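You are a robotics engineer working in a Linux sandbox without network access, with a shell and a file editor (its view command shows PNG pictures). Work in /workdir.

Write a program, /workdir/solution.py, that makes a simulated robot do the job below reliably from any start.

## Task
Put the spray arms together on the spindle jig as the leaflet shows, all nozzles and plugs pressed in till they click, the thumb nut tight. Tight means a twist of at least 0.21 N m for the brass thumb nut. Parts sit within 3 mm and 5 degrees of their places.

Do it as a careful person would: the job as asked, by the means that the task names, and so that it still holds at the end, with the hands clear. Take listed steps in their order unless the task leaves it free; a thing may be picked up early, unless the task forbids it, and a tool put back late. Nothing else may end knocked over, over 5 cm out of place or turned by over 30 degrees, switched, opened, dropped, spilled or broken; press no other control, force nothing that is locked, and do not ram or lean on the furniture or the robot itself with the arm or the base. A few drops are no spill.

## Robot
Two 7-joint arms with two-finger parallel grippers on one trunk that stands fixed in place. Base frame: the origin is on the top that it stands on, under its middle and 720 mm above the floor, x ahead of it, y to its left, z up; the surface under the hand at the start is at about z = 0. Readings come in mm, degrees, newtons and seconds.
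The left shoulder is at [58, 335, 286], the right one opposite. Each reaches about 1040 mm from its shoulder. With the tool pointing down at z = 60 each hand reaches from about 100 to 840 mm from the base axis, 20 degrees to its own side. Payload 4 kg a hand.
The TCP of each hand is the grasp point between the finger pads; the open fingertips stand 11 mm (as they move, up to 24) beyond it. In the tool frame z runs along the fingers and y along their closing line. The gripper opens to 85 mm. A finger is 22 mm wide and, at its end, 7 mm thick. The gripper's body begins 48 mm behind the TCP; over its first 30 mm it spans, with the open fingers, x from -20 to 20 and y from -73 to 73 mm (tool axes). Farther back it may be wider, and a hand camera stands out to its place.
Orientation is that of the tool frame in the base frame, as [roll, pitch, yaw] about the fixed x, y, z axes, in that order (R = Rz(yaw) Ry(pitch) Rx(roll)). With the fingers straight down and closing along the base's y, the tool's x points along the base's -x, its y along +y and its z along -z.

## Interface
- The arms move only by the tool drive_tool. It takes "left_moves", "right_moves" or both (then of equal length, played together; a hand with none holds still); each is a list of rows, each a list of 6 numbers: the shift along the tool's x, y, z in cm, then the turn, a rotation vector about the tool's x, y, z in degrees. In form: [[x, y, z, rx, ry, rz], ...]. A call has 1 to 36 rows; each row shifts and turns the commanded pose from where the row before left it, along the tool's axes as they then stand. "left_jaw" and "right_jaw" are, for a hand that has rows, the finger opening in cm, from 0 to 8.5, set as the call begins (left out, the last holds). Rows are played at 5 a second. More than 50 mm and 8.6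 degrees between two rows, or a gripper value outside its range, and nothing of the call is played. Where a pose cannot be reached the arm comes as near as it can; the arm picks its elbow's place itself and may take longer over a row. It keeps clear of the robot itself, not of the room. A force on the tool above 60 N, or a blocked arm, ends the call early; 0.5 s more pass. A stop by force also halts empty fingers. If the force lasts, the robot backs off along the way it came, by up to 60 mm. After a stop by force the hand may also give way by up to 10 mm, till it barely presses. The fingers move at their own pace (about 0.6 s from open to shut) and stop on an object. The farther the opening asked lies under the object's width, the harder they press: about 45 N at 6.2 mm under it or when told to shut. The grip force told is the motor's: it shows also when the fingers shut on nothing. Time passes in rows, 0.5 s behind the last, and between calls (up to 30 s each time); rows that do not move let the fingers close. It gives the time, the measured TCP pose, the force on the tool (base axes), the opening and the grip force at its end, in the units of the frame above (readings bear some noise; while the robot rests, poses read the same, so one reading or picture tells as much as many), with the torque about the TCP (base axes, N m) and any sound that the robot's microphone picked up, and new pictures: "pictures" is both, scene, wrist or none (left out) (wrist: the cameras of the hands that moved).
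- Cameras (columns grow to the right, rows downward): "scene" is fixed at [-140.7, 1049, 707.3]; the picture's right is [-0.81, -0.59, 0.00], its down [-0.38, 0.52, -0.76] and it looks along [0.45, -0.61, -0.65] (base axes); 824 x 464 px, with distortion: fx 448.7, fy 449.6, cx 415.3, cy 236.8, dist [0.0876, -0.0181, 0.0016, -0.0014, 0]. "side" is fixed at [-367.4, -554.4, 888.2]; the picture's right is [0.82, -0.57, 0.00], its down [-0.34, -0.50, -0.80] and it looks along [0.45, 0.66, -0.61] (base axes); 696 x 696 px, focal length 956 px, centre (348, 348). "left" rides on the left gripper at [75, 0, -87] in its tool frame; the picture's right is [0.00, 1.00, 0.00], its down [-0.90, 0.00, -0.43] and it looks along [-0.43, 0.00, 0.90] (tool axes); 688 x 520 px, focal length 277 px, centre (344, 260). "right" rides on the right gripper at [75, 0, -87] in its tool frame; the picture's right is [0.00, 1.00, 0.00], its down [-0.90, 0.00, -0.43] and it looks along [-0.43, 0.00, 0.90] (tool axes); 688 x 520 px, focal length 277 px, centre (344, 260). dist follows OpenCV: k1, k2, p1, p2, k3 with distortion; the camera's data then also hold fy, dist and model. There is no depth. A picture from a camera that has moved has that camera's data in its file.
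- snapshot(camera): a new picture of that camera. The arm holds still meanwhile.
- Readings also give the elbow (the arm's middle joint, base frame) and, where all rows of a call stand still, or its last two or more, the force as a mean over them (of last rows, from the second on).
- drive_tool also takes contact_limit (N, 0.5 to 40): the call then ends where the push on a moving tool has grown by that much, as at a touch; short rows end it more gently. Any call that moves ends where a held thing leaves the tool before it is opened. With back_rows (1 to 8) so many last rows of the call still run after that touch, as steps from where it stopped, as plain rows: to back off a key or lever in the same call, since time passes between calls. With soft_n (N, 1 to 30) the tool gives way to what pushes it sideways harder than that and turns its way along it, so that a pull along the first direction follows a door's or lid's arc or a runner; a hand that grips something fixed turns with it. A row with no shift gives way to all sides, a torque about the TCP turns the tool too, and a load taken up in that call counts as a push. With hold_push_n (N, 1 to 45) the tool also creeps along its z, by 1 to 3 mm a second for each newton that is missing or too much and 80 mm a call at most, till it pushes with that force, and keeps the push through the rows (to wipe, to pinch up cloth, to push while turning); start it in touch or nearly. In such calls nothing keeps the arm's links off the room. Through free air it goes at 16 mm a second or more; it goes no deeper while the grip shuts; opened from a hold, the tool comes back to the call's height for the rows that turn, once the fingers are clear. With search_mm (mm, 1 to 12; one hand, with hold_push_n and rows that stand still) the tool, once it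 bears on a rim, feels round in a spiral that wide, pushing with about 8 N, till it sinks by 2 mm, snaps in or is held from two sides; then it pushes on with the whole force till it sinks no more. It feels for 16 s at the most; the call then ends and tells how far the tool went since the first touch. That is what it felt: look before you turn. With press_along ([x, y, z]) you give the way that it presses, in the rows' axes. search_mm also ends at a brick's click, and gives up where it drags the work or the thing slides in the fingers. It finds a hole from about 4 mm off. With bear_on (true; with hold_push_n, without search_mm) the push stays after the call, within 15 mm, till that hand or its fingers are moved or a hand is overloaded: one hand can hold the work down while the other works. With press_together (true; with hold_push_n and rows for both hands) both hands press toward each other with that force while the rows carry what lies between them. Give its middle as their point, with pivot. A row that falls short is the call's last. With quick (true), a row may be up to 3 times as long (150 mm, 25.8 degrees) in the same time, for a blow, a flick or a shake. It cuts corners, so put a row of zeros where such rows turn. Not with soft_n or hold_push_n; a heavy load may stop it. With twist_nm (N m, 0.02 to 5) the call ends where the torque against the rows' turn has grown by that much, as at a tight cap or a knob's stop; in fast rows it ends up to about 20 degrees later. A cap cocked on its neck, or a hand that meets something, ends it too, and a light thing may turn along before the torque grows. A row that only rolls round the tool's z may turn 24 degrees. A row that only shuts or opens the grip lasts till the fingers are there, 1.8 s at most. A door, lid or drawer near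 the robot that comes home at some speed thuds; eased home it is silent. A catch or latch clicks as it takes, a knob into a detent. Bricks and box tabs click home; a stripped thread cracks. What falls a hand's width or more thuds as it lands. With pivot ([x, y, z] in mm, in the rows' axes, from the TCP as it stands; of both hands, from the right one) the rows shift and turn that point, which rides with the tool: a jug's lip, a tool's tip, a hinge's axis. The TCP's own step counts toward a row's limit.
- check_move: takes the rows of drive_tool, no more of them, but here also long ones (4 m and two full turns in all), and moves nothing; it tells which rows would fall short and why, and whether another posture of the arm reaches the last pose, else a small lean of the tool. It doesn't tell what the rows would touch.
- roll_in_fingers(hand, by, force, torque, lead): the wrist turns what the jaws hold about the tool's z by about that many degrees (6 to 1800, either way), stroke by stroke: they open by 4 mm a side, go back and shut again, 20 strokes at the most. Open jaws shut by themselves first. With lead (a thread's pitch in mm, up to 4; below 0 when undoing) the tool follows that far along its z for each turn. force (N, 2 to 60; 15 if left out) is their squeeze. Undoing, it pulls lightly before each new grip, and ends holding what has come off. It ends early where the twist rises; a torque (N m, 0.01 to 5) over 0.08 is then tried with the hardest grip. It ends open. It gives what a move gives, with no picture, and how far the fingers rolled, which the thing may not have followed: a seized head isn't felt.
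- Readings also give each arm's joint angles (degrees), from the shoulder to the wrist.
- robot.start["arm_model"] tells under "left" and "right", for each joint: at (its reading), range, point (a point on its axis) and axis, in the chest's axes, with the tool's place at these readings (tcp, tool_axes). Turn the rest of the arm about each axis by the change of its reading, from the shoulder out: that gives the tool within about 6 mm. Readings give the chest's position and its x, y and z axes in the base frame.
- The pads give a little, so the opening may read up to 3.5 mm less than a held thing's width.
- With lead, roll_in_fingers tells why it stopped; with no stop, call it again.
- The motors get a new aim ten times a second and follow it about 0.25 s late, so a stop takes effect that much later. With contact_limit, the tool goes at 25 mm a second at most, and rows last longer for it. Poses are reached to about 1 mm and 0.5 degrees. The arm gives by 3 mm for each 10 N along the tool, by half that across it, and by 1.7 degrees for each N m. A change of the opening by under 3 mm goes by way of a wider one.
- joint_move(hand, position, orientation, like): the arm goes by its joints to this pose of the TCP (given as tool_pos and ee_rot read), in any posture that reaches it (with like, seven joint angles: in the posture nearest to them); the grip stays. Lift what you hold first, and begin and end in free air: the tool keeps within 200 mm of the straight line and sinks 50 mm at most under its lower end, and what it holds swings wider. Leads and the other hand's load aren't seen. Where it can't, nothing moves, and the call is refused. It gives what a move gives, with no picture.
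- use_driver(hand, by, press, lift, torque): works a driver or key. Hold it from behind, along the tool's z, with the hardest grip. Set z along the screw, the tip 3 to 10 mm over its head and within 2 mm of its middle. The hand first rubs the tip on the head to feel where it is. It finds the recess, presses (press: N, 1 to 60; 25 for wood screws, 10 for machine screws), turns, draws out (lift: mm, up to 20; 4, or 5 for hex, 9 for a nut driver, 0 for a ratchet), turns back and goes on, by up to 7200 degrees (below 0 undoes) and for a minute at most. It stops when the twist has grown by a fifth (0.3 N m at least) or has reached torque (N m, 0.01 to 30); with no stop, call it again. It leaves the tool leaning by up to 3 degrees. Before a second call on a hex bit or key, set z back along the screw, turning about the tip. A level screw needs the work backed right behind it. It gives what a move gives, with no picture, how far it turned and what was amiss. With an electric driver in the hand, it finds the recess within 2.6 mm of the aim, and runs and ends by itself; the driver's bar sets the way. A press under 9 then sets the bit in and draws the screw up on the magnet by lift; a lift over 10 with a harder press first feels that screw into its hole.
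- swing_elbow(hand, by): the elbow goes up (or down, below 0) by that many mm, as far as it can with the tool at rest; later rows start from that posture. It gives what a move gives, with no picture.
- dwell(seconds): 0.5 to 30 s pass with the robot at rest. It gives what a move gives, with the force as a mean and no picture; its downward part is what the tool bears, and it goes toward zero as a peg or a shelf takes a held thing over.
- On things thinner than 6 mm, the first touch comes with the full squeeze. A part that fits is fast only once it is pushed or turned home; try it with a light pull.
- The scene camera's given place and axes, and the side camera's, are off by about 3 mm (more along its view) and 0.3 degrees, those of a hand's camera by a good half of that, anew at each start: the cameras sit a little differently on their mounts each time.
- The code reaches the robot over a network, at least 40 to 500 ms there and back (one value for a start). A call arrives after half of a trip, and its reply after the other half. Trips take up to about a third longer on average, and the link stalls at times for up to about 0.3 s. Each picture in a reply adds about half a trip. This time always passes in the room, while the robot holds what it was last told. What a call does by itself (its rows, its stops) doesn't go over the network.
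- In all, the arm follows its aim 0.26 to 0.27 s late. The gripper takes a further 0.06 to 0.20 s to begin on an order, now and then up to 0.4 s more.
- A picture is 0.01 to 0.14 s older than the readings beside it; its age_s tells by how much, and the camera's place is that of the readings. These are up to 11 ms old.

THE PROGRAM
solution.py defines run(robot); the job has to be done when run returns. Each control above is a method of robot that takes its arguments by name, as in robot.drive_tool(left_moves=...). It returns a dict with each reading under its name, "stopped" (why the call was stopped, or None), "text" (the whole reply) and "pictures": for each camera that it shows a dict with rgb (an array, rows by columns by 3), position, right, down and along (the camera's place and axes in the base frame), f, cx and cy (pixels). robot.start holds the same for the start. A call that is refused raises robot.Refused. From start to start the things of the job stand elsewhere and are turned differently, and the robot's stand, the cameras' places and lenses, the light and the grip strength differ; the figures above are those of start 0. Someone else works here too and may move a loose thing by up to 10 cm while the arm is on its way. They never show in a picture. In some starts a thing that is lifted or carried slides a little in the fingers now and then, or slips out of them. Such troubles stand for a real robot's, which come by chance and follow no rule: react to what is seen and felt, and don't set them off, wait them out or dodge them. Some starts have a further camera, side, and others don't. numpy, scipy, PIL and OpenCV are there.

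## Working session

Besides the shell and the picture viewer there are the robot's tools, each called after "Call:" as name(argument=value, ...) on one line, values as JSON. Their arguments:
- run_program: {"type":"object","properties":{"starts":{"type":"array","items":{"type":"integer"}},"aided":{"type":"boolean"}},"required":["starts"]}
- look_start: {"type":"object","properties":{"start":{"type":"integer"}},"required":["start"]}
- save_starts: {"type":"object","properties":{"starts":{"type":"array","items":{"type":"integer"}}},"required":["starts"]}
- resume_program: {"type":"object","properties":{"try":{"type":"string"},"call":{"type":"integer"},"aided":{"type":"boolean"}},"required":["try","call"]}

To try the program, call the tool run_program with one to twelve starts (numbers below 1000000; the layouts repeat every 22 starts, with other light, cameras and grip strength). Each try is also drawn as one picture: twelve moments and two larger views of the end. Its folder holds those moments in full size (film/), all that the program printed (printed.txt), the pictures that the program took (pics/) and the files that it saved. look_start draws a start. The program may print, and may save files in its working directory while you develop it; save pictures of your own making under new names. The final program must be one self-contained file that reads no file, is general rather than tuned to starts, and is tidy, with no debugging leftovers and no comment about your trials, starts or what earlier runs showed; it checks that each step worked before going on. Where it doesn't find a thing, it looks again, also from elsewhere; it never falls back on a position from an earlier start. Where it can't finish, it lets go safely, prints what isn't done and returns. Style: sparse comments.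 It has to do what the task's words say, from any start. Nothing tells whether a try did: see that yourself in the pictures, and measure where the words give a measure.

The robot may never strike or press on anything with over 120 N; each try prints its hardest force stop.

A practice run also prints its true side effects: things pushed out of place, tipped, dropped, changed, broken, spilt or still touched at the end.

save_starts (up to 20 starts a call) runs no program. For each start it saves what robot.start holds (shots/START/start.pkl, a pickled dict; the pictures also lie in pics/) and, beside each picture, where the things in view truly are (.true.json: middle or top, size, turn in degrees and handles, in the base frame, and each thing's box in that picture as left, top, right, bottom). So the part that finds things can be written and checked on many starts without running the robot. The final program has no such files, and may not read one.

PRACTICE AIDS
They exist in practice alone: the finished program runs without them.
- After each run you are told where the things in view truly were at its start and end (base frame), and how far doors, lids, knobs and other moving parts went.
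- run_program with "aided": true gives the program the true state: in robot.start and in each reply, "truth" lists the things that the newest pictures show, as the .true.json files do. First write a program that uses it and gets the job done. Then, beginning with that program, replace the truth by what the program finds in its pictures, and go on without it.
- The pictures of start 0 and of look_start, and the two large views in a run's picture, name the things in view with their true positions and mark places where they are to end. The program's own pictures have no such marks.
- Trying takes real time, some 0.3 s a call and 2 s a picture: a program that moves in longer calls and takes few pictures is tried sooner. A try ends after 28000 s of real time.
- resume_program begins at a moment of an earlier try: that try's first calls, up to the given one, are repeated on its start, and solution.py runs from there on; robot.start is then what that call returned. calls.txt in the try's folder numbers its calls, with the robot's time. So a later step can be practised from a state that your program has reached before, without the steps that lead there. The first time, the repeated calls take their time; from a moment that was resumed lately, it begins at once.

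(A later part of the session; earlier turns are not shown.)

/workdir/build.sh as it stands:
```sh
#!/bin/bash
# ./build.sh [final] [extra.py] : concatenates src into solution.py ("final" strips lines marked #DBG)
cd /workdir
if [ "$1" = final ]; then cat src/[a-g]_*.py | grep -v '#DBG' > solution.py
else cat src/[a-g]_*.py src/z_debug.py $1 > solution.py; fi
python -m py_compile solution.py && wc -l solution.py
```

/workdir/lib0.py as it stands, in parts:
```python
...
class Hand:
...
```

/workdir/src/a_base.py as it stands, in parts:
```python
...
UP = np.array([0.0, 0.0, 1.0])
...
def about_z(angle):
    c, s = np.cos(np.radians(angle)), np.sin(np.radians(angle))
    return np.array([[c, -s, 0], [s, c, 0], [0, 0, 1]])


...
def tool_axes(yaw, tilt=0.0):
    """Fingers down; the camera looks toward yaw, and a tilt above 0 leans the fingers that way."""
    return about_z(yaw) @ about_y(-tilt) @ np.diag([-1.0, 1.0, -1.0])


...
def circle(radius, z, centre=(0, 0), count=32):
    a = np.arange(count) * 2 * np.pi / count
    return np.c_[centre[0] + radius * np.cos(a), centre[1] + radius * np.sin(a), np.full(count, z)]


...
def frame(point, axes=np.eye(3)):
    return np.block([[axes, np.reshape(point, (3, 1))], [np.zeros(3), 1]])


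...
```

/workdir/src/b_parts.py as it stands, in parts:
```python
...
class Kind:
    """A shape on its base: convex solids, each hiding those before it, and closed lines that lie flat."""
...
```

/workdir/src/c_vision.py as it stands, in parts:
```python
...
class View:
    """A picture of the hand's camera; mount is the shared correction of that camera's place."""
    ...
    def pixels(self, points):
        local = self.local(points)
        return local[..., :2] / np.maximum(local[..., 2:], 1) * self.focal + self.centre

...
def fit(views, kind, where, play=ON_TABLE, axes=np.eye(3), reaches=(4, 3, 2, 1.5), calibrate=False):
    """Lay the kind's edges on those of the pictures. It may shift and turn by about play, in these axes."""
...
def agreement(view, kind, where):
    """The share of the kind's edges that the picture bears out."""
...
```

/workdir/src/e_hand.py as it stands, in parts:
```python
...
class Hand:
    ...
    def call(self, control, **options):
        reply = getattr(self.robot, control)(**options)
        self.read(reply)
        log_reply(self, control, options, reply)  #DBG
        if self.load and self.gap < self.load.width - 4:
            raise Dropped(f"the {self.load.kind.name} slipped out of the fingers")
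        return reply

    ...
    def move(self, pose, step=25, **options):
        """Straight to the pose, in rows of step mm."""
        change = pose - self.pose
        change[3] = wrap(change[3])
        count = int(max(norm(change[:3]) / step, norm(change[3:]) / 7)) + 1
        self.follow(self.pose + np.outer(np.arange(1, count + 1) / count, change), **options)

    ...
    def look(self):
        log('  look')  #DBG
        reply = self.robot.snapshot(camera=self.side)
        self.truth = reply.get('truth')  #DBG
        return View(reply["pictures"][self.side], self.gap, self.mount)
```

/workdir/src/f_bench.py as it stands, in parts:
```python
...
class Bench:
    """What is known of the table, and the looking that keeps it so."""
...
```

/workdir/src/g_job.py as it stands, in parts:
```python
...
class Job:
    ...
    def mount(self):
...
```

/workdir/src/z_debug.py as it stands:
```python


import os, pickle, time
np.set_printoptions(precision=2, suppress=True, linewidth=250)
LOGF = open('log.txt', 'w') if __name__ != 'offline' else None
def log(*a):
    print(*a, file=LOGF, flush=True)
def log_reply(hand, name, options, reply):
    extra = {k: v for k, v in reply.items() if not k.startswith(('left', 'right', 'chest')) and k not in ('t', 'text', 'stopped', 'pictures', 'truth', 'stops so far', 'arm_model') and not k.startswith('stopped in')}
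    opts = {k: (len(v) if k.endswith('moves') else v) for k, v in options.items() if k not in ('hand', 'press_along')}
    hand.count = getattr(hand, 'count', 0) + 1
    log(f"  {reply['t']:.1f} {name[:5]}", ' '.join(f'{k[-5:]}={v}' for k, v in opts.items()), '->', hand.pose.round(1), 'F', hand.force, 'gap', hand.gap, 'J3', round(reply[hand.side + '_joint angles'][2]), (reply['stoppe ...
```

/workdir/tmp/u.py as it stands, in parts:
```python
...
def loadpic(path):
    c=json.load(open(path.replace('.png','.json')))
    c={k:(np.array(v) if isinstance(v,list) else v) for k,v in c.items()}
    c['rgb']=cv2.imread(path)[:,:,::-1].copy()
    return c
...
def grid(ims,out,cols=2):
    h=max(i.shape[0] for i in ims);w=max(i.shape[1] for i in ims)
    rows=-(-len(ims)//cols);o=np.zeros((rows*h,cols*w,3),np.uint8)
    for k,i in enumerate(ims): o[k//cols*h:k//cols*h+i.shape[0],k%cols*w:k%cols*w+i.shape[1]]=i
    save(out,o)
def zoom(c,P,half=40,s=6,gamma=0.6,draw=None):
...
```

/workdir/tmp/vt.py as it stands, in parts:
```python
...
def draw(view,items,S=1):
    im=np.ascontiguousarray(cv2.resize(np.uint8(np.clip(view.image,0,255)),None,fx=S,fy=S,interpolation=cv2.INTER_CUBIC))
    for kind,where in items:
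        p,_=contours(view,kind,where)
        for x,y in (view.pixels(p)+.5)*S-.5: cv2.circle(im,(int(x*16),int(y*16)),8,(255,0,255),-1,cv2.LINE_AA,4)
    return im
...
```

```bash
cd /workdir && for s in 4 2 5; do echo "== $s"; cat runs/020_start$s/printed.txt | cut -c1-200; grep -n "put thumb nut" -A32 runs/020_start$s/log.txt | cut -c1-230; done
```

```text
== 4
the thumb nut slipped out of the fingers
The spray arms are assembled and the thumb nut is tight.
604:put thumb nut [345.17 269.83 110.7 ] room 7.0 [345.6  269.07 139.   299.89   0.  ]
605-  659.8 drive moves=10 -> [345.2 268.9 164.  -60.1  -0.1] F [-0.4  0.4 -1. ] gap 32.0 J3 36  
606-  look
607-   load thumb nut [ 3.28 -0.29 -5.77] perp -0.7 -11.7 [0.34 0.41]
608-  661.4 drive moves=3 -> [345.6 269.5 151.3 -60.1  -0.1] F [ 0.  -0.4 -0.7] gap 32.0 J3 35  
609-  662.6 drive moves=2 limit=5 -> [345.1 268.8 144.6 -60.1  -0.1] F [ 0.8  0.  -0.5] gap 32.0 J3 34  
610-  664.5 drive moves=6 limit=4 -> [345.8 269.7 134.7 -60.1   0.2] F [-2.6 -0.3 -1. ] gap 32.0 J3 34  
611-   seated [ 0.42  0.64 -4.3 ]
612-  666.0 drive moves=2 t_jaw=4.1 -> [346.1 269.7 135.8 -60.1   0.2] F [ 0.3 -1.   0. ] gap 41.4 J3 34  
613-  668.1 drive moves=3 -> [345.8 270.7 170.4 -60.1   0.2] F [-0.1 -0.3 -0.3] gap 41.4 J3 36  
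614-  look
615-   inspect thumb nut [ 0.14 -0.12  2.76] 0.3
616-  670.5 drive moves=7 t_jaw=4.4 -> [ 344.9  269.1  168.6 -110.     0. ] F [-0.2  0.5 -0.6] gap 44.1 J3 26  
617-  672.0 drive moves=4 -> [ 344.2  270.4  149.6 -109.8    0. ] F [ 0.7 -0.4  0.6] gap 44.1 J3 26  
618-  673.4 drive moves=3 limit=5 -> [ 345.6  269.8  137.8 -110.3   -0.3] F [0.4 0.  0.3] gap 44.1 J3 25  
619-  738.5 roll_ by=1200 force=20 orque=0.3 lead=1.5 -> [345.1 270.6 138.4 -60.9   0.1] F [ 0.2 -0.2 -0.2] gap 31.6 J3 -80  {'fingers rolled': 1030.0, 'strokes': 6}
620-  797.8 roll_ by=1200 force=20 orque=0.3 lead=1.5 -> [344.8 270.5 138.4 -81.1   0.1] F [ 0.5  0.2 -0.2] gap 29.7 J3 -100  {'fingers rolled': 740.0, 'strokes': 5}
621-  869.1 roll_ by=1200 force=20 orque=0.3 lead=1.5 -> [345.1 270.8 138.9 -81.6   0.7] F [-1.  -0.7 -0.2] gap 29.7 J3 -102  {'fingers rolled': 900.0, 'strokes': 6}
622-  940.5 roll_ by=1200 force=20 orque=0.3 lead=1.5 -> [345.9 270.5 139.8 -82.3   0.4] F [-0.7 -0.5  0.6] gap 29.7 J3 -103  {'fingers rolled': 900.0, 'strokes': 6}
623-  1011.3 roll_ by=1200 force=20 orque=0.3 lead=1.5 -> [345.4 270.9 141.9 -72.9  -0.2] F [ 0.3 -0.3 -0.4] gap 29.7 J3 -93  {'fingers rolled': 890.0, 'strokes': 6}
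624-  1073.2 roll_ by=1200 force=20 orque=0.3 lead=1.5 -> [345.8 270.4 142.2 -73.2  -0.3] F [-0.3  0.2  0.1] gap 30.4 J3 -94  {'fingers rolled': 720.0, 'strokes': 5}
625-  1074.3 drive moves=2 -> [346.5 272.4 182.  -73.2  -0.1] F [-0.1  0.8 -0.2] gap 30.4 J3 -102  
626-  look
627-   inspect thumb nut [-0.04 -0.11 -6.23] 0.56
628-  1075.9 drive moves=3 -> [346.  270.3 241.8 -73.3  -0.1] F [ 0.3 -0.4  0.3] gap 30.4 J3 -112  
== 2
the spacer sleeve was not where it had been seen
the rinse nozzle slipped out of the fingers
The spray arms are assembled and the thumb nut is tight.
586:put thumb nut [345.04 370.36 110.7 ] room 7.0 [345.56 370.97 138.4   49.83   0.  ]
587-  588.9 drive moves=8 -> [345.1 370.  160.8  50.1   0. ] F [ 0.6  0.3 -1.1] gap 31.1 J3 -15  
588-  look
589-   load thumb nut [-1.51 -0.08  2.6 ] perp 0.3 0.2 [0.6  0.76]
590-  590.3 drive moves=3 -> [344.5 371.7 150.3  50.1   0. ] F [ 1.1  0.4 -1.9] gap 31.1 J3 -14  
591-  591.3 drive moves=2 limit=5 -> [346.  371.1 143.2  49.6   0.2] F [ 0.3  0.4 -0.9] gap 31.1 J3 -14  
592-  593.1 drive moves=6 limit=4 -> [346.2 371.6 139.1  49.7  -0.1] F [-0.1  1.4  0.8] gap 31.1 J3 -14 stopped in row 6 (left hand): touch 
593-   seated [0.65 0.57 0.7 ]
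594-  594.3 drive moves=2 t_jaw=4.1 -> [345.  370.7 138.9  49.7  -0.1] F [ 0.2  0.4 -0.2] gap 41.5 J3 -14  
595-  595.5 drive moves=3 -> [345.4 370.1 175.1  49.7   0. ] F [-0.1 -0.6 -1. ] gap 41.5 J3 -15  
596-  look
597-   inspect thumb nut [ 0.64  0.22 -0.38] 0.63
598-  602.1 drive moves=29 t_jaw=4.4 -> [345.7 370.6 167.7 -90.3   0.1] F [ 0.5 -0.1  0.1] gap 44.4 J3 15  
599-  603.3 drive moves=3 -> [345.  370.1 151.7 -90.4   0.3] F [-0.2 -0.1  0.7] gap 44.4 J3 15  
600-  604.8 drive moves=4 limit=5 -> [344.5 370.3 136.9 -89.8  -0.2] F [ 0.   0.5 -0.6] gap 44.4 J3 15  
601-  605.6 drive moves=1 limit=5 -> [345.3 370.  139.2 -90.4  -0.2] F [ 0.2 -0.3  0.1] gap 44.4 J3 15  
602-  672.7 roll_ by=1200 force=20 orque=0.3 lead=1.5 -> [344.9 370.  134.8 -40.6   0.4] F [ 0.4  0.1 -0.4] gap 48.5 J3 -78  {'fingers rolled': 1030.0, 'strokes': 6}
603-  734.9 roll_ by=1200 force=20 orque=0.3 lead=1.5 -> [345.2 369.8 132.1 -60.8   0.4] F [0.1 0.3 0.2] gap 48.1 J3 -98  {'fingers rolled': 740.0, 'strokes': 5}
604-  786.9 roll_ by=1200 force=20 orque=0.3 lead=1.5 -> [ 344.9  369.9  130.2 -239.    -0.6] F [ 0.2  0.3 -0.3] gap 47.5 J3 -52 the twist at the wrist rose to the torque asked for {'fingers rolled': 398.0, 'strokes': 5}
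605-  819.5 roll_ by=1200 force=20 orque=0.3 lead=1.5 -> [345.  370.2 132.5  59.2   0.3] F [0.5 0.6 0.5] gap 47.5 J3 -66 the twist at the wrist rose to the torque asked for {'fingers rolled': 239.0, 'strokes': 4}
606-  880.2 roll_ by=1200 force=20 orque=0.3 lead=1.5 -> [344.4 370.4 138.9 -70.5   0.8] F [ 0.   0.5 -0.2] gap 47.2 J3 -111  {'fingers rolled': 480.0, 'strokes': 8}
607-  902.9 roll_ by=1200 force=20 orque=0.3 lead=1.5 -> [344.6 370.7 139.   84.6  -0.3] F [-0.6  0.   0.7] gap 48.0 J3 -82 the twist at the wrist rose to the torque asked for {'fingers rolled': 21.0, 'strokes': 2}
608-  903.9 drive moves=2 -> [344.1 369.  180.   84.6  -0.2] F [-0.8 -0.7  1.1] gap 48.0 J3 -89  
609-  look
610-   inspect thumb nut [ 0.1   0.14 -1.05] 0.68
611-  905.3 drive moves=3 -> [344.6 369.4 240.1  84.6  -0.2] F [-0.1 -0.1 -0.4] gap 48.0 J3 -98  
== 5
The spray arms are assembled and the thumb nut is tight.
563:put thumb nut [344.99 270.16 110.7 ] room 7.0 [345.55 269.49 141.3  129.99  10.  ]
564-  690.9 drive moves=9 -> [ 346.5  269.1  164.6 -230.2    9.8] F [-1.2 -0.2  0.9] gap 31.6 J3 15  
565-  look
566-   load thumb nut [-1.67 -0.24  3.67] perp 0.8 1.2 [0.41 0.79]
567-  692.8 drive moves=3 -> [ 345.1  269.4  151.6 -229.7   10. ] F [-0.4 -0.4 -0.4] gap 31.6 J3 15  
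568-  694.1 drive moves=2 limit=5 -> [ 345.3  270.5  145.9 -230.2   10.1] F [-1.5  0.5 -0.5] gap 31.6 J3 14  
569-  696.0 drive moves=6 limit=4 -> [ 344.8  270.3  141.7 -230.2   10. ] F [-0.6 -0.7  0.4] gap 31.6 J3 14 stopped in row 5 (left hand): touch 
570-   seated [-0.71  0.84  0.4 ]
571-  697.4 drive moves=2 t_jaw=4.1 -> [ 345.3  269.4  141.7 -230.2   10. ] F [ 0.  -0.2  0.3] gap 40.6 J3 14  
572-  698.9 drive moves=3 -> [ 346.1  269.5  178.6 -230.2   10. ] F [1.1 0.4 0.5] gap 40.6 J3 14  
573-  look
574-   inspect thumb nut [-0.09  0.6   0.76] 0.63
575-  703.4 drive moves=16 t_jaw=4.4 -> [ 345.7  269.6  166.7 -109.8   -0.2] F [ 0.5 -0.4  0.2] gap 44.2 J3 33  
576-  704.9 drive moves=3 -> [ 343.9  270.5  151.9 -109.9   -0.1] F [-0.5 -0.2 -0.5] gap 44.2 J3 35  
577-  706.5 drive moves=4 limit=5 -> [ 346.1  269.5  136.8 -110.3    0.1] F [ 0.3 -0.3  0.3] gap 44.2 J3 34  
578-  707.6 drive moves=1 limit=5 -> [ 345.4  269.8  138.2 -109.8    0.1] F [-0.3 -0.2  0.5] gap 44.2 J3 34  
579-  775.2 roll_ by=1200 force=20 orque=0.3 lead=1.5 -> [345.  270.  132.6 -60.1   0.2] F [ 0.  -0.3 -0.6] gap 47.3 J3 -77  {'fingers rolled': 1030.0, 'strokes': 6}
580-  836.6 roll_ by=1200 force=20 orque=0.3 lead=1.5 -> [345.1 270.1 129.7 -80.3   0.7] F [-0.3  0.4 -0.3] gap 47.3 J3 -98  {'fingers rolled': 740.0, 'strokes': 5}
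581-  888.8 roll_ by=1200 force=20 orque=0.3 lead=1.5 -> [ 345.2  269.7  127.7 -252.2   -0.9] F [ 0.7 -0.2 -0.1] gap 47.3 J3 -50 the twist at the wrist rose to the torque asked for {'fingers rolled': 398.0, 'strokes': 5}
582-  900.9 roll_ by=1200 force=20 orque=0.3 lead=1.5 -> [ 345.2  269.4  127.7 -253.7   -0.8] F [0.1 0.3 0. ] gap 47.3 J3 -49 the twist at the wrist rose to the torque asked for {'fingers rolled': 1.0, 'strokes': 2}
583-  902.1 drive moves=2 -> [ 344.6  270.7  168.6 -253.7   -0.8] F [-0.3 -0.4  0.2] gap 47.3 J3 -56  
584-  look
585-   inspect thumb nut [ 0.21  0.41 -0.16] 0.6
586-  904.1 drive moves=3 -> [ 343.3  269.5  228.4 -253.7   -0.8] F [ 0.3  0.6 -0.4] gap 47.3 J3 -61  
```

View /workdir/runs/020_start4/film.png

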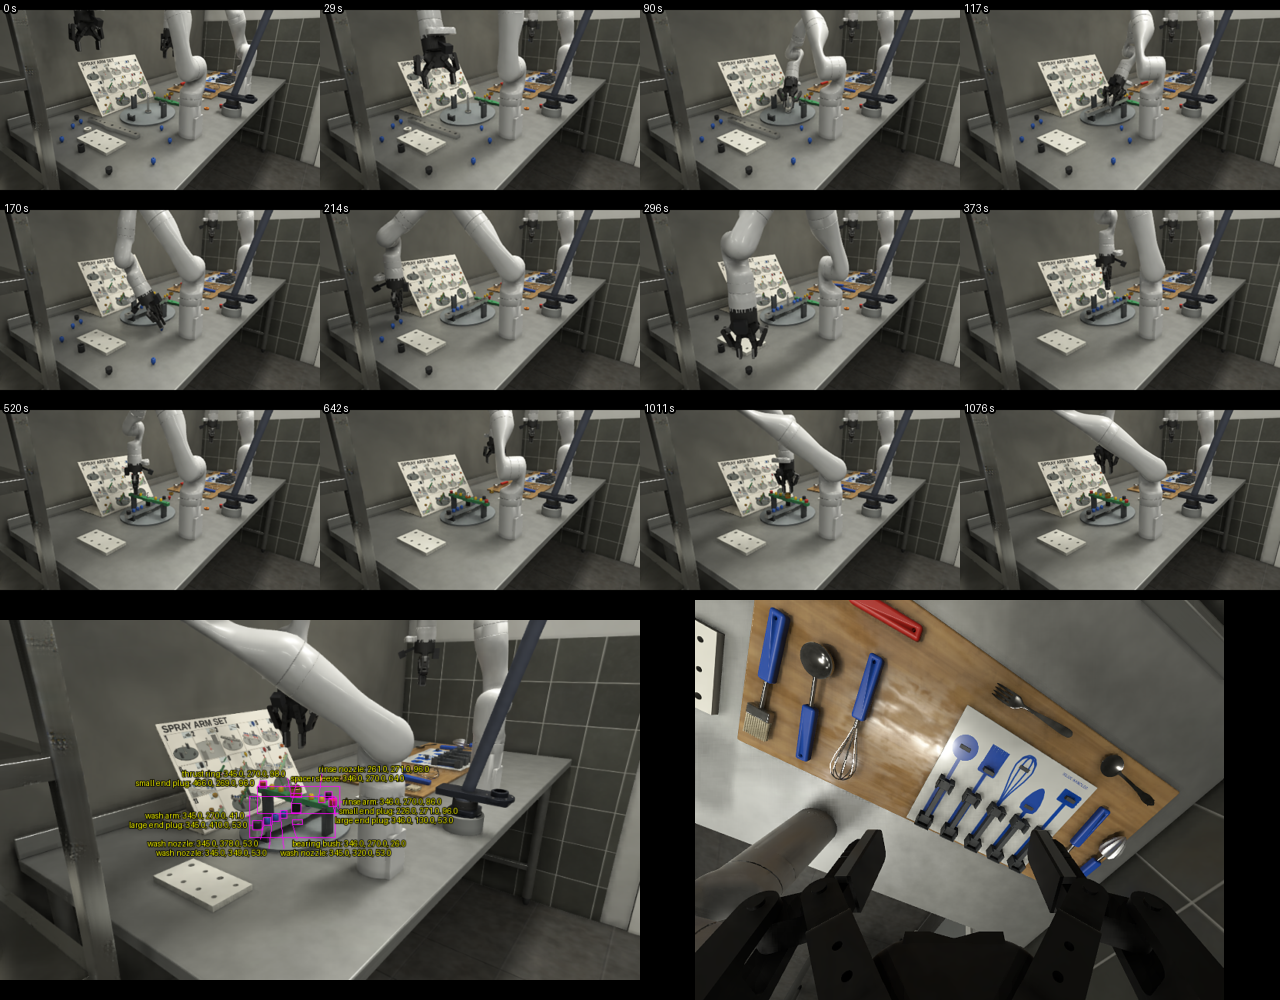

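```bash
cd /workdir && tail -12 runs/020_start4/calls.txt | cut -c1-260; grep -n "plan thumb nut" -A22 runs/020_start4/log.txt | cut -c1-200 | head -60
```

```text
388 670.5 s drive_tool
389 672.0 s drive_tool
390 673.4 s drive_tool
391 738.5 s roll_in_fingers
392 797.8 s roll_in_fingers
393 869.1 s roll_in_fingers
394 940.5 s roll_in_fingers
395 1011.3 s roll_in_fingers
396 1073.2 s roll_in_fingers
397 1074.3 s drive_tool
398 1074.5 s snapshot
399 1075.9 s drive_tool
573:plan thumb nut [444.46 -83.64   0.  ] room 7.0 [444.46 -83.64  27.71 176.97   0.  ] stance 1
574-  631.1 drive moves=5 t_jaw=4.3 -> [ 446.4  -84.6   77.4 -182.9   -0.3] F [-0.1  0.3  1.1] gap 43.4 J3 -7  
575-  look
576-   confirm thumb nut [-0.41  0.39] [0.63 0.63]
577-  633.0 drive moves=3 -> [ 444.3  -82.7   46.6 -180.2    0.2] F [-0.7 -0.4  0.2] gap 43.4 J3 -6  
578-  look
579-   confirm thumb nut [-0.68  0.01] [0.66 0.66]
580-  634.6 drive moves=3 limit=4 -> [ 443.2  -84.4   32.5 -187.4    0.1] F [-0.4  0.  -0.1] gap 43.4 J3 -8  
581-  635.8 drive moves=2 limit=4 -> [ 442.7  -82.5   27.9 -187.4    0.1] F [-0.4 -0.6  0.3] gap 43.4 J3 -8  
582-  637.1 drive moves=2 t_jaw=2.0 -> [ 442.7  -82.7   28.2 -187.4    0.1] F [ 0.2 -0.6 -0.2] gap 32.1 J3 -8  
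583-   held [0.78 0.45 0.49]
584-  639.8 drive moves=4 -> [ 445.   -82.4   71.1 -187.4    0.1] F [-0.9 -1.  -0.5] gap 19.9 J3 -8 stopped in row 4 (left hand): the held thing left the tool 
585-TROUBLE the thumb nut slipped out of the fingers
586-  look
587-  641.6 drive moves=4 t_jaw=8.5 -> [ 407.6  -60.5  234.  -209.9   -0.1] F [-0.4  0.1 -0.1] gap 85.6 J3 -15  
588-  look
589-  645.3 drive moves=13 t_jaw=8.5 -> [ 484.8  -14.6  181.3 -120.2   37.2] F [ 0.1  0.3 -0.1] gap 85.6 J3 -8  
590-  look
591-found thumb nut [ 472.8 -127.6   -0. ] 0.63 1
592:plan thumb nut [ 472.79 -127.56   -0.  ] room 7.0 [ 472.79 -127.56   27.71  262.94    0.  ] stance 1
593-  647.8 drive moves=6 t_jaw=4.3 -> [ 472.1 -129.    72.8  -97.    -0.1] F [ 1.  -0.2  1.3] gap 43.8 J3 18  
594-  look
595-   confirm thumb nut [ 0.18 -0.42] [0.46 0.46]
596-  650.2 drive moves=3 -> [ 472.1 -126.    49.3 -100.3    0.2] F [ 0.5 -0.3  0.9] gap 43.8 J3 16  
597-  look
598-   confirm thumb nut [-0.3   0.07] [0.4  0.41]
599-  652.1 drive moves=4 limit=4 -> [ 472.8 -128.6   33.3  -91.9   -0.2] F [-0.7 -0.1  0.6] gap 43.8 J3 18  
600-  653.2 drive moves=2 limit=4 -> [ 473.3 -128.9   28.1  -92.    -0.2] F [1.1 0.1 0.3] gap 43.8 J3 18  
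601-  654.7 drive moves=2 t_jaw=2.0 -> [ 473.4 -128.9   28.3  -92.    -0.2] F [ 0.3 -0.9  0.5] gap 32.0 J3 18  
602-   held [ 0.87 -0.82  0.59]
603-  656.3 drive moves=4 -> [ 472.8 -128.1   72.5  -92.5    0.5] F [ 0.3 -0.3 -0.9] gap 32.0 J3 18  
604-put thumb nut [345.17 269.83 110.7 ] room 7.0 [345.6  269.07 139.   299.89   0.  ]
605-  659.8 drive moves=10 -> [345.2 268.9 164.  -60.1  -0.1] F [-0.4  0.4 -1. ] gap 32.0 J3 36  
606-  look
607-   load thumb nut [ 3.28 -0.29 -5.77] perp -0.7 -11.7 [0.34 0.41]
608-  661.4 drive moves=3 -> [345.6 269.5 151.3 -60.1  -0.1] F [ 0.  -0.4 -0.7] gap 32.0 J3 35  
609-  662.6 drive moves=2 limit=5 -> [345.1 268.8 144.6 -60.1  -0.1] F [ 0.8  0.  -0.5] gap 32.0 J3 34  
610-  664.5 drive moves=6 limit=4 -> [345.8 269.7 134.7 -60.1   0.2] F [-2.6 -0.3 -1. ] gap 32.0 J3 34  
611-   seated [ 0.42  0.64 -4.3 ]
612-  666.0 drive moves=2 t_jaw=4.1 -> [346.1 269.7 135.8 -60.1   0.2] F [ 0.3 -1.   0. ] gap 41.4 J3 34  
613-  668.1 drive moves=3 -> [345.8 270.7 170.4 -60.1   0.2] F [-0.1 -0.3 -0.3] gap 41.4 J3 36  
614-  look
```

```bash
cd /workdir
grep -n " 64[0-9]\.\| 65[0-9]\." runs/020_start4/calls.txt
cat > tmp/x_nut.py <<'E'

def run(robot):
    hand = Hand(robot, 'left'); hand.mount[:] = [0.43, -0.52, -3.44, 0.04, -0.29, 0.13]
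    b = Bench(hand); b.jig = frame((345.17, 269.83, 0), about_z(-0.11))
    hand.look()
    for yaw, tilt in ((-97, 30), (-150, 45)):
        axes = tool_axes(yaw, tilt)
        hand.move(np.r_[np.array([472.8, -127.6, 8]) - axes @ [0, 0, 45] + [0, 0, 12], yaw, tilt], gap=85)
        hand.look()
E
./build.sh tmp/x_nut.py
```

```text
367:367 640.0 s snapshot
368:368 641.6 s drive_tool
369:369 641.8 s snapshot
370:370 645.3 s drive_tool
371:371 645.5 s snapshot
372:372 647.8 s drive_tool
373:373 647.9 s snapshot
374:374 650.2 s drive_tool
375:375 650.4 s snapshot
376:376 652.1 s drive_tool
377:377 653.2 s drive_tool
378:378 654.7 s drive_tool
379:379 656.3 s drive_tool
380:380 659.8 s drive_tool
1257 solution.py
```

Call:
resume_program(try="020_start4", call=372)

```text
start 4: the program ran to its end; ended at 653 s after 5 calls; force stops 0; side effects: arms leaflet is still touched; picture: runs/021_start4/film.png
truly, at the start (base frame, mm): wash arm middle [364.0, 497.0, 9.0], turned 2.0 degrees; rinse arm middle [342.0, 56.0, 8.0], turned -2.0 degrees; bearing bush middle [435.0, 574.0, 6.0], turned -75.0 degrees; spacer sleeve middle [308.0, 687.0, 14.0], turned -162.0 degrees; thrust ring middle [134.0, 14.0, 5.0], turned 34.0 degrees; wash nozzle middle [46.0, 589.0, 12.0], turned -94.0 degrees; wash nozzle middle [519.0, 552.0, 12.0], turned 102.0 degrees; wash nozzle middle [81.0, 445.0, 12.0], turned -40.0 degrees; large end plug middle [125.0, 710.0, 12.0], turned -130.0 degrees; wash nozzle middle [174.0, 377.0, 12.0], turned -112.0 degrees; wash nozzle middle [429.0, 693.0, 12.0], turned -3.0 degrees; wash nozzle middle [505.0, 601.0, 12.0], turned -60.0 degrees; large end plug middle [576.0, 537.0, 12.0], turned -142.0 degrees; rinse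 nozzle middle [184.0, 75.0, 12.0], turned 79.0 degrees; small end plug middle [79.0, -54.0, 12.0], turned 27.0 degrees; small end plug middle [398.0, 4.0, 12.0], turned -165.0 degrees
truly, at the end (base frame, mm): wash arm middle [345.0, 270.0, 41.0], turned -90.0 degrees; rinse arm middle [346.0, 270.0, 86.0], turned 180.0 degrees; bearing bush middle [346.0, 270.0, 26.0], turned -67.0 degrees; spacer sleeve middle [346.0, 270.0, 64.0], turned 107.0 degrees; thrust ring middle [345.0, 270.0, 98.0], turned 46.0 degrees; wash nozzle middle [345.0, 378.0, 53.0], turned -73.0 degrees; wash nozzle middle [345.0, 220.0, 53.0], turned 19.0 degrees; wash nozzle middle [345.0, 320.0, 53.0], turned -42.0 degrees; large end plug middle [345.0, 410.0, 53.0], turned 163.0 degrees; wash nozzle middle [345.0, 349.0, 53.0], turned 164.0 degrees; wash nozzle middle [346.0, 191.0, 53.0], turned -43.0 degrees; wash nozzle middle [346.0, 162.0, 53.0], turned -106.0 degrees; large end plug middle [346.0, 130.0, 53.0], turned 96.0 degrees; rinse nozzle middle [261.0, 270.0, 96.0], turned 83.0 degrees; small end plug middle [225.0, 271.0, 96.0], turned 54.0 degrees; small end plug middle [466.0, 269.0, 96.0], turned -130.0 degrees
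```

```bash
cd /workdir/tmp && ls ../runs/021_start4/pics; cat ../runs/021_start4/log.txt | cut -c1-200; cat > n1.py <<'E'
from u import *
import glob
ims=[]
for f in sorted(glob.glob('/workdir/runs/021_start4/pics/*_left.png'))[-3:]:
    c=loadpic(f);ims.append(zoom(c,np.array([472.8,-127.6,8]),55,4,0.8))
grid(ims,'o.png',3)
E
python n1.py
```

```text
418_left.json
418_left.png
420_left.json
420_left.png
422_left.json
422_left.png
  look
  649.8 drive moves=5 t_jaw=8.5 -> [ 474.1 -104.7   58.6  -97.3   29.8] F [ 0.7 -0.1 -0.3] gap 84.9 J3 -9  
  look
  652.6 drive moves=8 t_jaw=8.5 -> [ 499.7 -110.3   55.5 -144.6   43.4] F [-0.3 -0.5  0.3] gap 84.9 J3 -16 stopped in row 8 (left hand): the arm was blocked (forearm on something outside) {'the left f
  look
```

View /workdir/tmp/o.png

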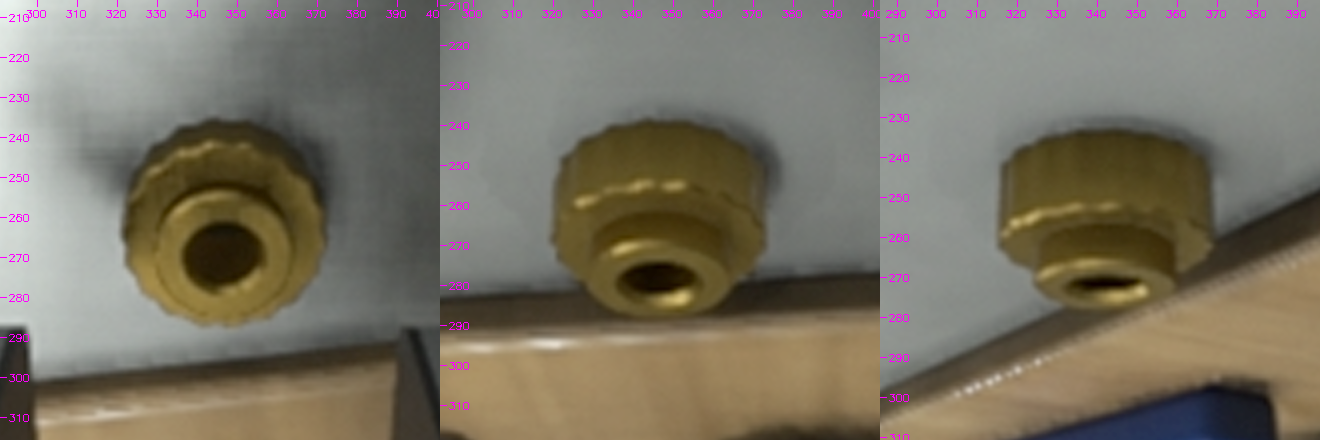

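```bash
cd /workdir/tmp && mkdir -p keep && cp -r ../runs/021_start4/pics keep/nut_inverted && cat > n2.py <<'E'
from vt import *
mount=np.array([0.43, -0.52, -3.44, 0.04, -0.29, 0.13])
vs=[View(loadpic(f),85,mount) for f in sorted(glob.glob('keep/nut_inverted/*_left.png'))[-3:]]
for v in vs: v.sight[:]=3000
res=[]
for r,h,H,R in itertools.product((9,9.5,10,10.5),(4,5,6),(15,16,17,18),(15.5,16)):
    k=Kind('n','brass',32,H,[np.r_[circle(R,0),circle(R,H-h)],np.r_[circle(r,H-h),circle(r,H)]],[circle(5.5,H),circle(r,H)],H-h)
    w=fit(vs,k,frame((472.8,-127.6,0)))
    res.append((np.mean([agreement(v,k,w) for v in vs]),r,h,H,R,k,w))
res.sort(key=lambda r:-r[0])
for r in res[:8]: print(np.round(r[:5],2),r[6][:3,3])
k,w=res[0][5:]
ims=[]
for v in vs:
    u,vv=(v.pixels(w[:3,3]+8*UP)*5).astype(int);ims.append(draw(v,[(k,w)],5)[vv-200:vv+200,u-200:u+200])
grid(ims,'o.png',3)
E
python n2.py
```

```text
[ 0.65 10.    6.   18.   15.5 ] [ 472.56 -128.22   -0.  ]
[ 0.63 10.5   6.   18.   15.5 ] [ 472.56 -128.37   -0.  ]
[ 0.62 10.5   5.   17.   15.5 ] [ 472.47 -128.39    0.  ]
[ 0.61  9.5   5.   16.   15.5 ] [ 472.43 -128.59    0.  ]
[ 0.61  9.    5.   16.   15.5 ] [ 472.42 -128.54    0.  ]
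[ 0.6  9.5  6.  18.  15.5] [ 472.66 -128.09   -0.  ]
[ 0.6 10.   6.  17.  15.5] [ 472.3  -128.58    0.  ]
[ 0.6 10.5  6.  17.  15.5] [ 472.41 -128.63    0.  ]
```

View /workdir/tmp/o.png

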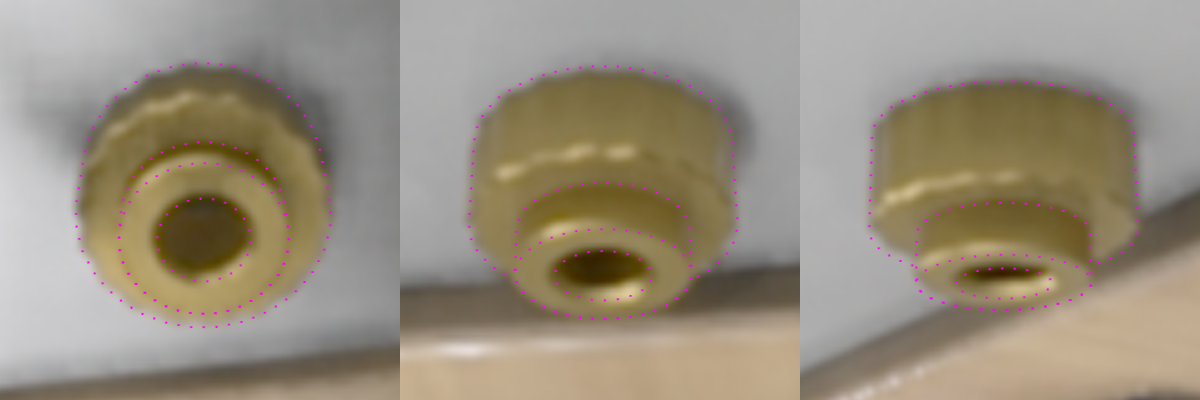

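```bash
cd /workdir
grep -h "ush_n" -B1 runs/018_start30/log.txt | cut -c1-330 | head -14; echo; grep -h "ush_n" -B1 runs/020_start3/log.txt | cut -c1-330 | head -16;  grep -h "ch_mm=5\|ch_mm=4" -B1 runs/020_start*/log.txt | cut -c1-330 | head -30
```

```text
  144.5 drive moves=9 limit=3 -> [294.8 241.6  83.   10.1  -0. ] F [-0.7  1.1  0. ] gap 16.1 J3 -30 stopped in row 7 (left hand): touch 
  148.2 drive moves=4 ush_n=20 ch_mm=5 -> [295.1 241.5  76.2  10.2   0.4] F [-1.   0.5  3.8] gap 16.1 J3 -28 stopped in row 4 (left hand): it sank and bears again, or is held from two sides {'the left tool went since the first touch': [-0.1, 0.0, -5.4], 'heard': 'snap'}
--
  170.6 drive moves=10 limit=3 -> [ 295.2  428.2   83.4 -239.9   -0.2] F [ 0.5 -0.1 -0.4] gap 15.5 J3 -3 stopped in row 8 (left hand): touch 
  174.4 drive moves=4 ush_n=20 ch_mm=5 -> [ 295.4  428.    76.4 -240.2    0.3] F [ 0.2 -0.3  0.7] gap 15.5 J3 -2 stopped in row 4 (left hand): it sank and bears again, or is held from two sides {'the left tool went since the first touch': [0.0, -0.4, -5.6], 'heard': 'snap'}
--
  195.7 drive moves=8 limit=3 -> [ 295.8  210.1   81.8 -249.9    0.1] F [ 0.  -0.5 -0.8] gap 15.8 J3 -15 stopped in row 7 (left hand): touch 
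  203.5 drive moves=4 ush_n=20 ch_mm=5 -> [ 296.3  209.8   75.5 -250.     0.1] F [-0.2  0.3  1.7] gap 15.8 J3 -15 stopped in row 4 (left hand): it sank and bears again, or is held from two sides {'the left tool went since the first touch': [0.3, -0.1, -4.8], 'heard': 'snap'}
--
  225.9 drive moves=9 limit=3 -> [ 296.7  370.    84.7 -149.7    9.9] F [ 0.3 -0.6 -0.5] gap 15.9 J3 8 stopped in row 8 (left hand): touch 
  229.7 drive moves=4 ush_n=20 ch_mm=5 -> [ 296.6  370.    77.5 -149.6   10.2] F [-0.1 -0.4  1.2] gap 15.9 J3 8 stopped in row 4 (left hand): it sank and bears again, or is held from two sides {'the left tool went since the first touch': [0.2, 0.1, -5.5], 'heard': 'snap'}
--
  256.2 drive moves=9 limit=3 -> [ 296.6  268.3   84.1 -240.2   10. ] F [0.1 0.7 0.5] gap 15.6 J3 -25 stopped in row 7 (left hand): touch 
  265.1 drive moves=4 ush_n=20 ch_mm=5 -> [ 295.5  267.9   77.6 -240.2   10.2] F [0.6 1.3 0.9] gap 15.6 J3 -24 stopped in row 4 (left hand): it sank and bears again, or is held from two sides {'the left tool went since the first touch': [-1.1, -0.3, -5.1], 'heard': 'snap'}

  145.9 drive moves=9 limit=3 -> [ 345.5  320.    83.1 -130.2    0.1] F [ 0.   0.  -0.4] gap 15.6 J3 8 stopped in row 7 (left hand): touch 
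  154.8 drive moves=4 ush_n=30 ch_mm=1 -> [ 345.3  319.7   74.4 -131.2   -0.1] F [0.  0.4 1.9] gap 15.6 J3 8 stopped in row 4 (left hand): it sank and bears again, or is held from two sides {'the left tool went since the first touch': [-0.3, -0.2, -7.3], 'heard': 'snap'}
--
  177.0 drive moves=9 limit=3 -> [ 345.8  291.1   82.6 -109.9   -0.3] F [-0.4  0.3  0.2] gap 15.5 J3 14 stopped in row 8 (left hand): touch 
  180.9 drive moves=4 ush_n=30 ch_mm=1 -> [ 345.6  291.3   74.2 -109.8   -0. ] F [-0.7  0.   2. ] gap 15.5 J3 13 stopped in row 4 (left hand): it sank and bears again, or is held from two sides {'the left tool went since the first touch': [0.0, 0.1, -7.0], 'heard': 'snap'}
--
  200.7 drive moves=9 limit=3 -> [ 345.7  261.    83.7 -109.5   -0.1] F [-0.6  0.5 -1.1] gap 16.1 J3 18 stopped in row 7 (left hand): touch 
  207.7 drive moves=4 ush_n=30 ch_mm=1 -> [ 345.8  262.1   75.  -108.7   -0. ] F [-0.5  0.8 -0.8] gap 16.1 J3 17 stopped in row 4 (left hand): it sank and bears again, or is held from two sides {'the left tool went since the first touch': [-0.1, 1.1, -7.2], 'heard': 'snap'}
--
  230.2 drive moves=9 limit=3 -> [345.1 419.4  83.3 -39.5  -0.3] F [-0.5 -0.2 -0.6] gap 16.0 J3 12 stopped in row 8 (left hand): touch 
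  234.6 drive moves=4 ush_n=30 ch_mm=1 -> [344.7 419.4  74.4 -39.3   0.1] F [-0.5  0.   1.5] gap 16.0 J3 12 stopped in row 4 (left hand): it sank and bears again, or is held from two sides {'the left tool went since the first touch': [-0.2, 0.0, -7.6], 'heard': 'snap'}
--
  254.0 drive moves=9 limit=3 -> [ 347.   448.2   82.8 -110.2   -0.1] F [-0.8  0.9 -0.3] gap 15.7 J3 -6 stopped in row 7 (left hand): touch 
  257.3 drive moves=4 ush_n=30 ch_mm=1 -> [ 345.7  448.4   74.3 -110.2   -0.1] F [-0.5  0.4  0.7] gap 15.7 J3 -6 stopped in row 4 (left hand): it sank and bears again, or is held from two sides {'the left tool went since the first touch': [-0.8, 0.6, -6.9], 'heard': 'snap'}
--
  275.8 drive moves=9 limit=3 -> [345.6 478.1  82.2 -99.9  -0.1] F [-0.2 -0.1 -0.3] gap 15.9 J3 -2 stopped in row 8 (left hand): touch 
  126.8 drive moves=22 limit=5 -> [295.6 325.8  82.2 -90.   40.2] F [-2.4 -1.3 -2.3] gap 44.0 J3 -6 stopped in row 19 (left hand): touch 
  149.1 drive moves=4 ush_n=9 ch_mm=4 -> [295.5 325.5  58.1 -89.3  41.5] F [-2.2  1.   4.9] gap 44.0 J3 -7  {'the left tool went since the first touch': [-0.3, -0.5, -0.6]}
--
  430.3 drive moves=17 limit=5 -> [ 296.5  320.2  137.  -149.9   10. ] F [-0.1  0.7  0. ] gap 23.4 J3 -2 stopped in row 8 (left hand): touch 
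  444.6 drive moves=4 ush_n=9 ch_mm=4 -> [ 296.1  321.7   89.5 -150.6    9.7] F [-0.3  0.   0.1] gap 23.4 J3 -2 stopped in row 4 (left hand): it sank and bears again, or is held from two sides {'the left tool went since the first touch': [-0.7, 1.1, 0.1]}
--
  106.8 drive moves=22 limit=5 -> [ 345.8  264.5  124.2 -269.8   40.1] F [-0.3 -0.4 -1.2] gap 44.1 J3 -13 stopped in row 9 (left hand): touch 
  117.5 drive moves=4 ush_n=9 ch_mm=4 -> [ 344.3  263.1   58.7 -269.7   40.2] F [ 0.4 -0.7 -1.1] gap 44.1 J3 -10 stopped in row 4 (left hand): it sank and bears again, or is held from two sides {'the left tool went since the first touch': [-1.2, -0.9, 0.0]}
--
  618.2 drive moves=2 limit=5 -> [ 346.   269.5  148.1 -189.7   10. ] F [-1.8  0.7 -1.3] gap 30.9 J3 9 stopped in row 2 (left hand): touch 
  621.2 drive moves=4 ush_n=9 ch_mm=4 -> [ 345.5  269.8  140.2 -189.7   10.2] F [-1.5  0.8  0.7] gap 30.9 J3 9 stopped in row 4 (left hand): it sank and bears again, or is held from two sides {'the left tool went since the first touch': [-0.7, 0.3, -7.9]}
--
  230.9 drive moves=9 limit=3 -> [ 346.5  448.5   84.4 -249.9   -0. ] F [-2.8  0.4  0.5] gap 16.2 J3 -15 stopped in row 7 (left hand): touch 
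  234.2 drive moves=4 ush_n=30 ch_mm=5 -> [ 345.9  448.8   74.2 -250.1   -0.2] F [-0.8 -0.2  2.5] gap 16.2 J3 -15 stopped in row 4 (left hand): it sank and bears again, or is held from two sides {'the left tool went since the first touch': [-0.5, -0.1, -8.2], 'heard': 'snap'}
--
  560.6 drive moves=7 limit=4 -> [345.5 371.4 122.9  49.8   0.1] F [-0.9  0.1  1.2] gap 27.2 J3 -33 stopped in row 3 (left hand): touch 
  569.4 drive moves=4 ush_n=9 ch_mm=4 -> [345.9 369.4 117.3  50.2  -0.5] F [-0.3  2.1  0.8] gap 27.2 J3 -32 stopped in row 4 (left hand): it sank and bears again, or is held from two sides {'the left tool went since the first touch': [0.2, -1.3, -4.3]}
--
  108.0 drive moves=22 limit=5 -> [295.4 314.7 125.   89.6  39.8] F [ 0.5  0.  -2.8] gap 44.1 J3 -16 stopped in row 8 (left hand): touch 
  131.1 drive moves=4 ush_n=9 ch_mm=4 -> [ 294.2  314.9   58.6 -269.7   40.8] F [3.6 2.4 6. ] gap 44.1 J3 -12  {'the left tool went since the first touch': [-1.3, 0.2, -0.6]}
--
  581.4 drive moves=8 limit=3 -> [ 418.4  317.8  128.7 -210.2   20. ] F [ 0.1 -0.1 -1. ] gap 17.6 J3 32 stopped in row 7 (left hand): touch 
  598.8 drive moves=4 ush_n=30 ch_mm=5 -> [ 420.7  318.9  121.5 -209.5   19.5] F [-1.2  0.9  3.4] gap 17.6 J3 29 stopped in row 4 (left hand): it sank and bears again, or is held from two sides {'the left tool went since the first touch': [1.8, 1.3, -6.0], 'heard': 'snap'}
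--
  645.0 drive moves=2 limit=5 -> [ 299.2  317.5  151.1 -219.8   30. ] F [ 0.  -0.2 -0.1] gap 31.3 J3 26 stopped in row 2 (left hand): touch 
  650.7 drive moves=4 ush_n=9 ch_mm=4 -> [ 295.9  319.4  141.9 -219.8   30.4] F [ 0.   0.1 -0.3] gap 31.3 J3 26 stopped in row 4 (left hand): it sank and bears again, or is held from two sides {'the left tool went since the first touch': [-3.2, 1.7, -9.5]}
--
  302.2 drive moves=9 limit=3 -> [ 342.5  230.4   85.1 -120.1   -0.3] F [-0.2 -0.4  1.2] gap 21.0 J3 -13 stopped in row 6 (left hand): touch 
  308.6 drive moves=4 ush_n=30 ch_mm=5 -> [ 346.   230.9   74.  -120.6   -0.1] F [-0.7  0.4  2.6] gap 21.0 J3 -12 stopped in row 4 (left hand): it sank and bears again, or is held from two sides {'the left tool went since the first touch': [3.3, 0.5, -10.5], 'heard': 'snap'}
--
```

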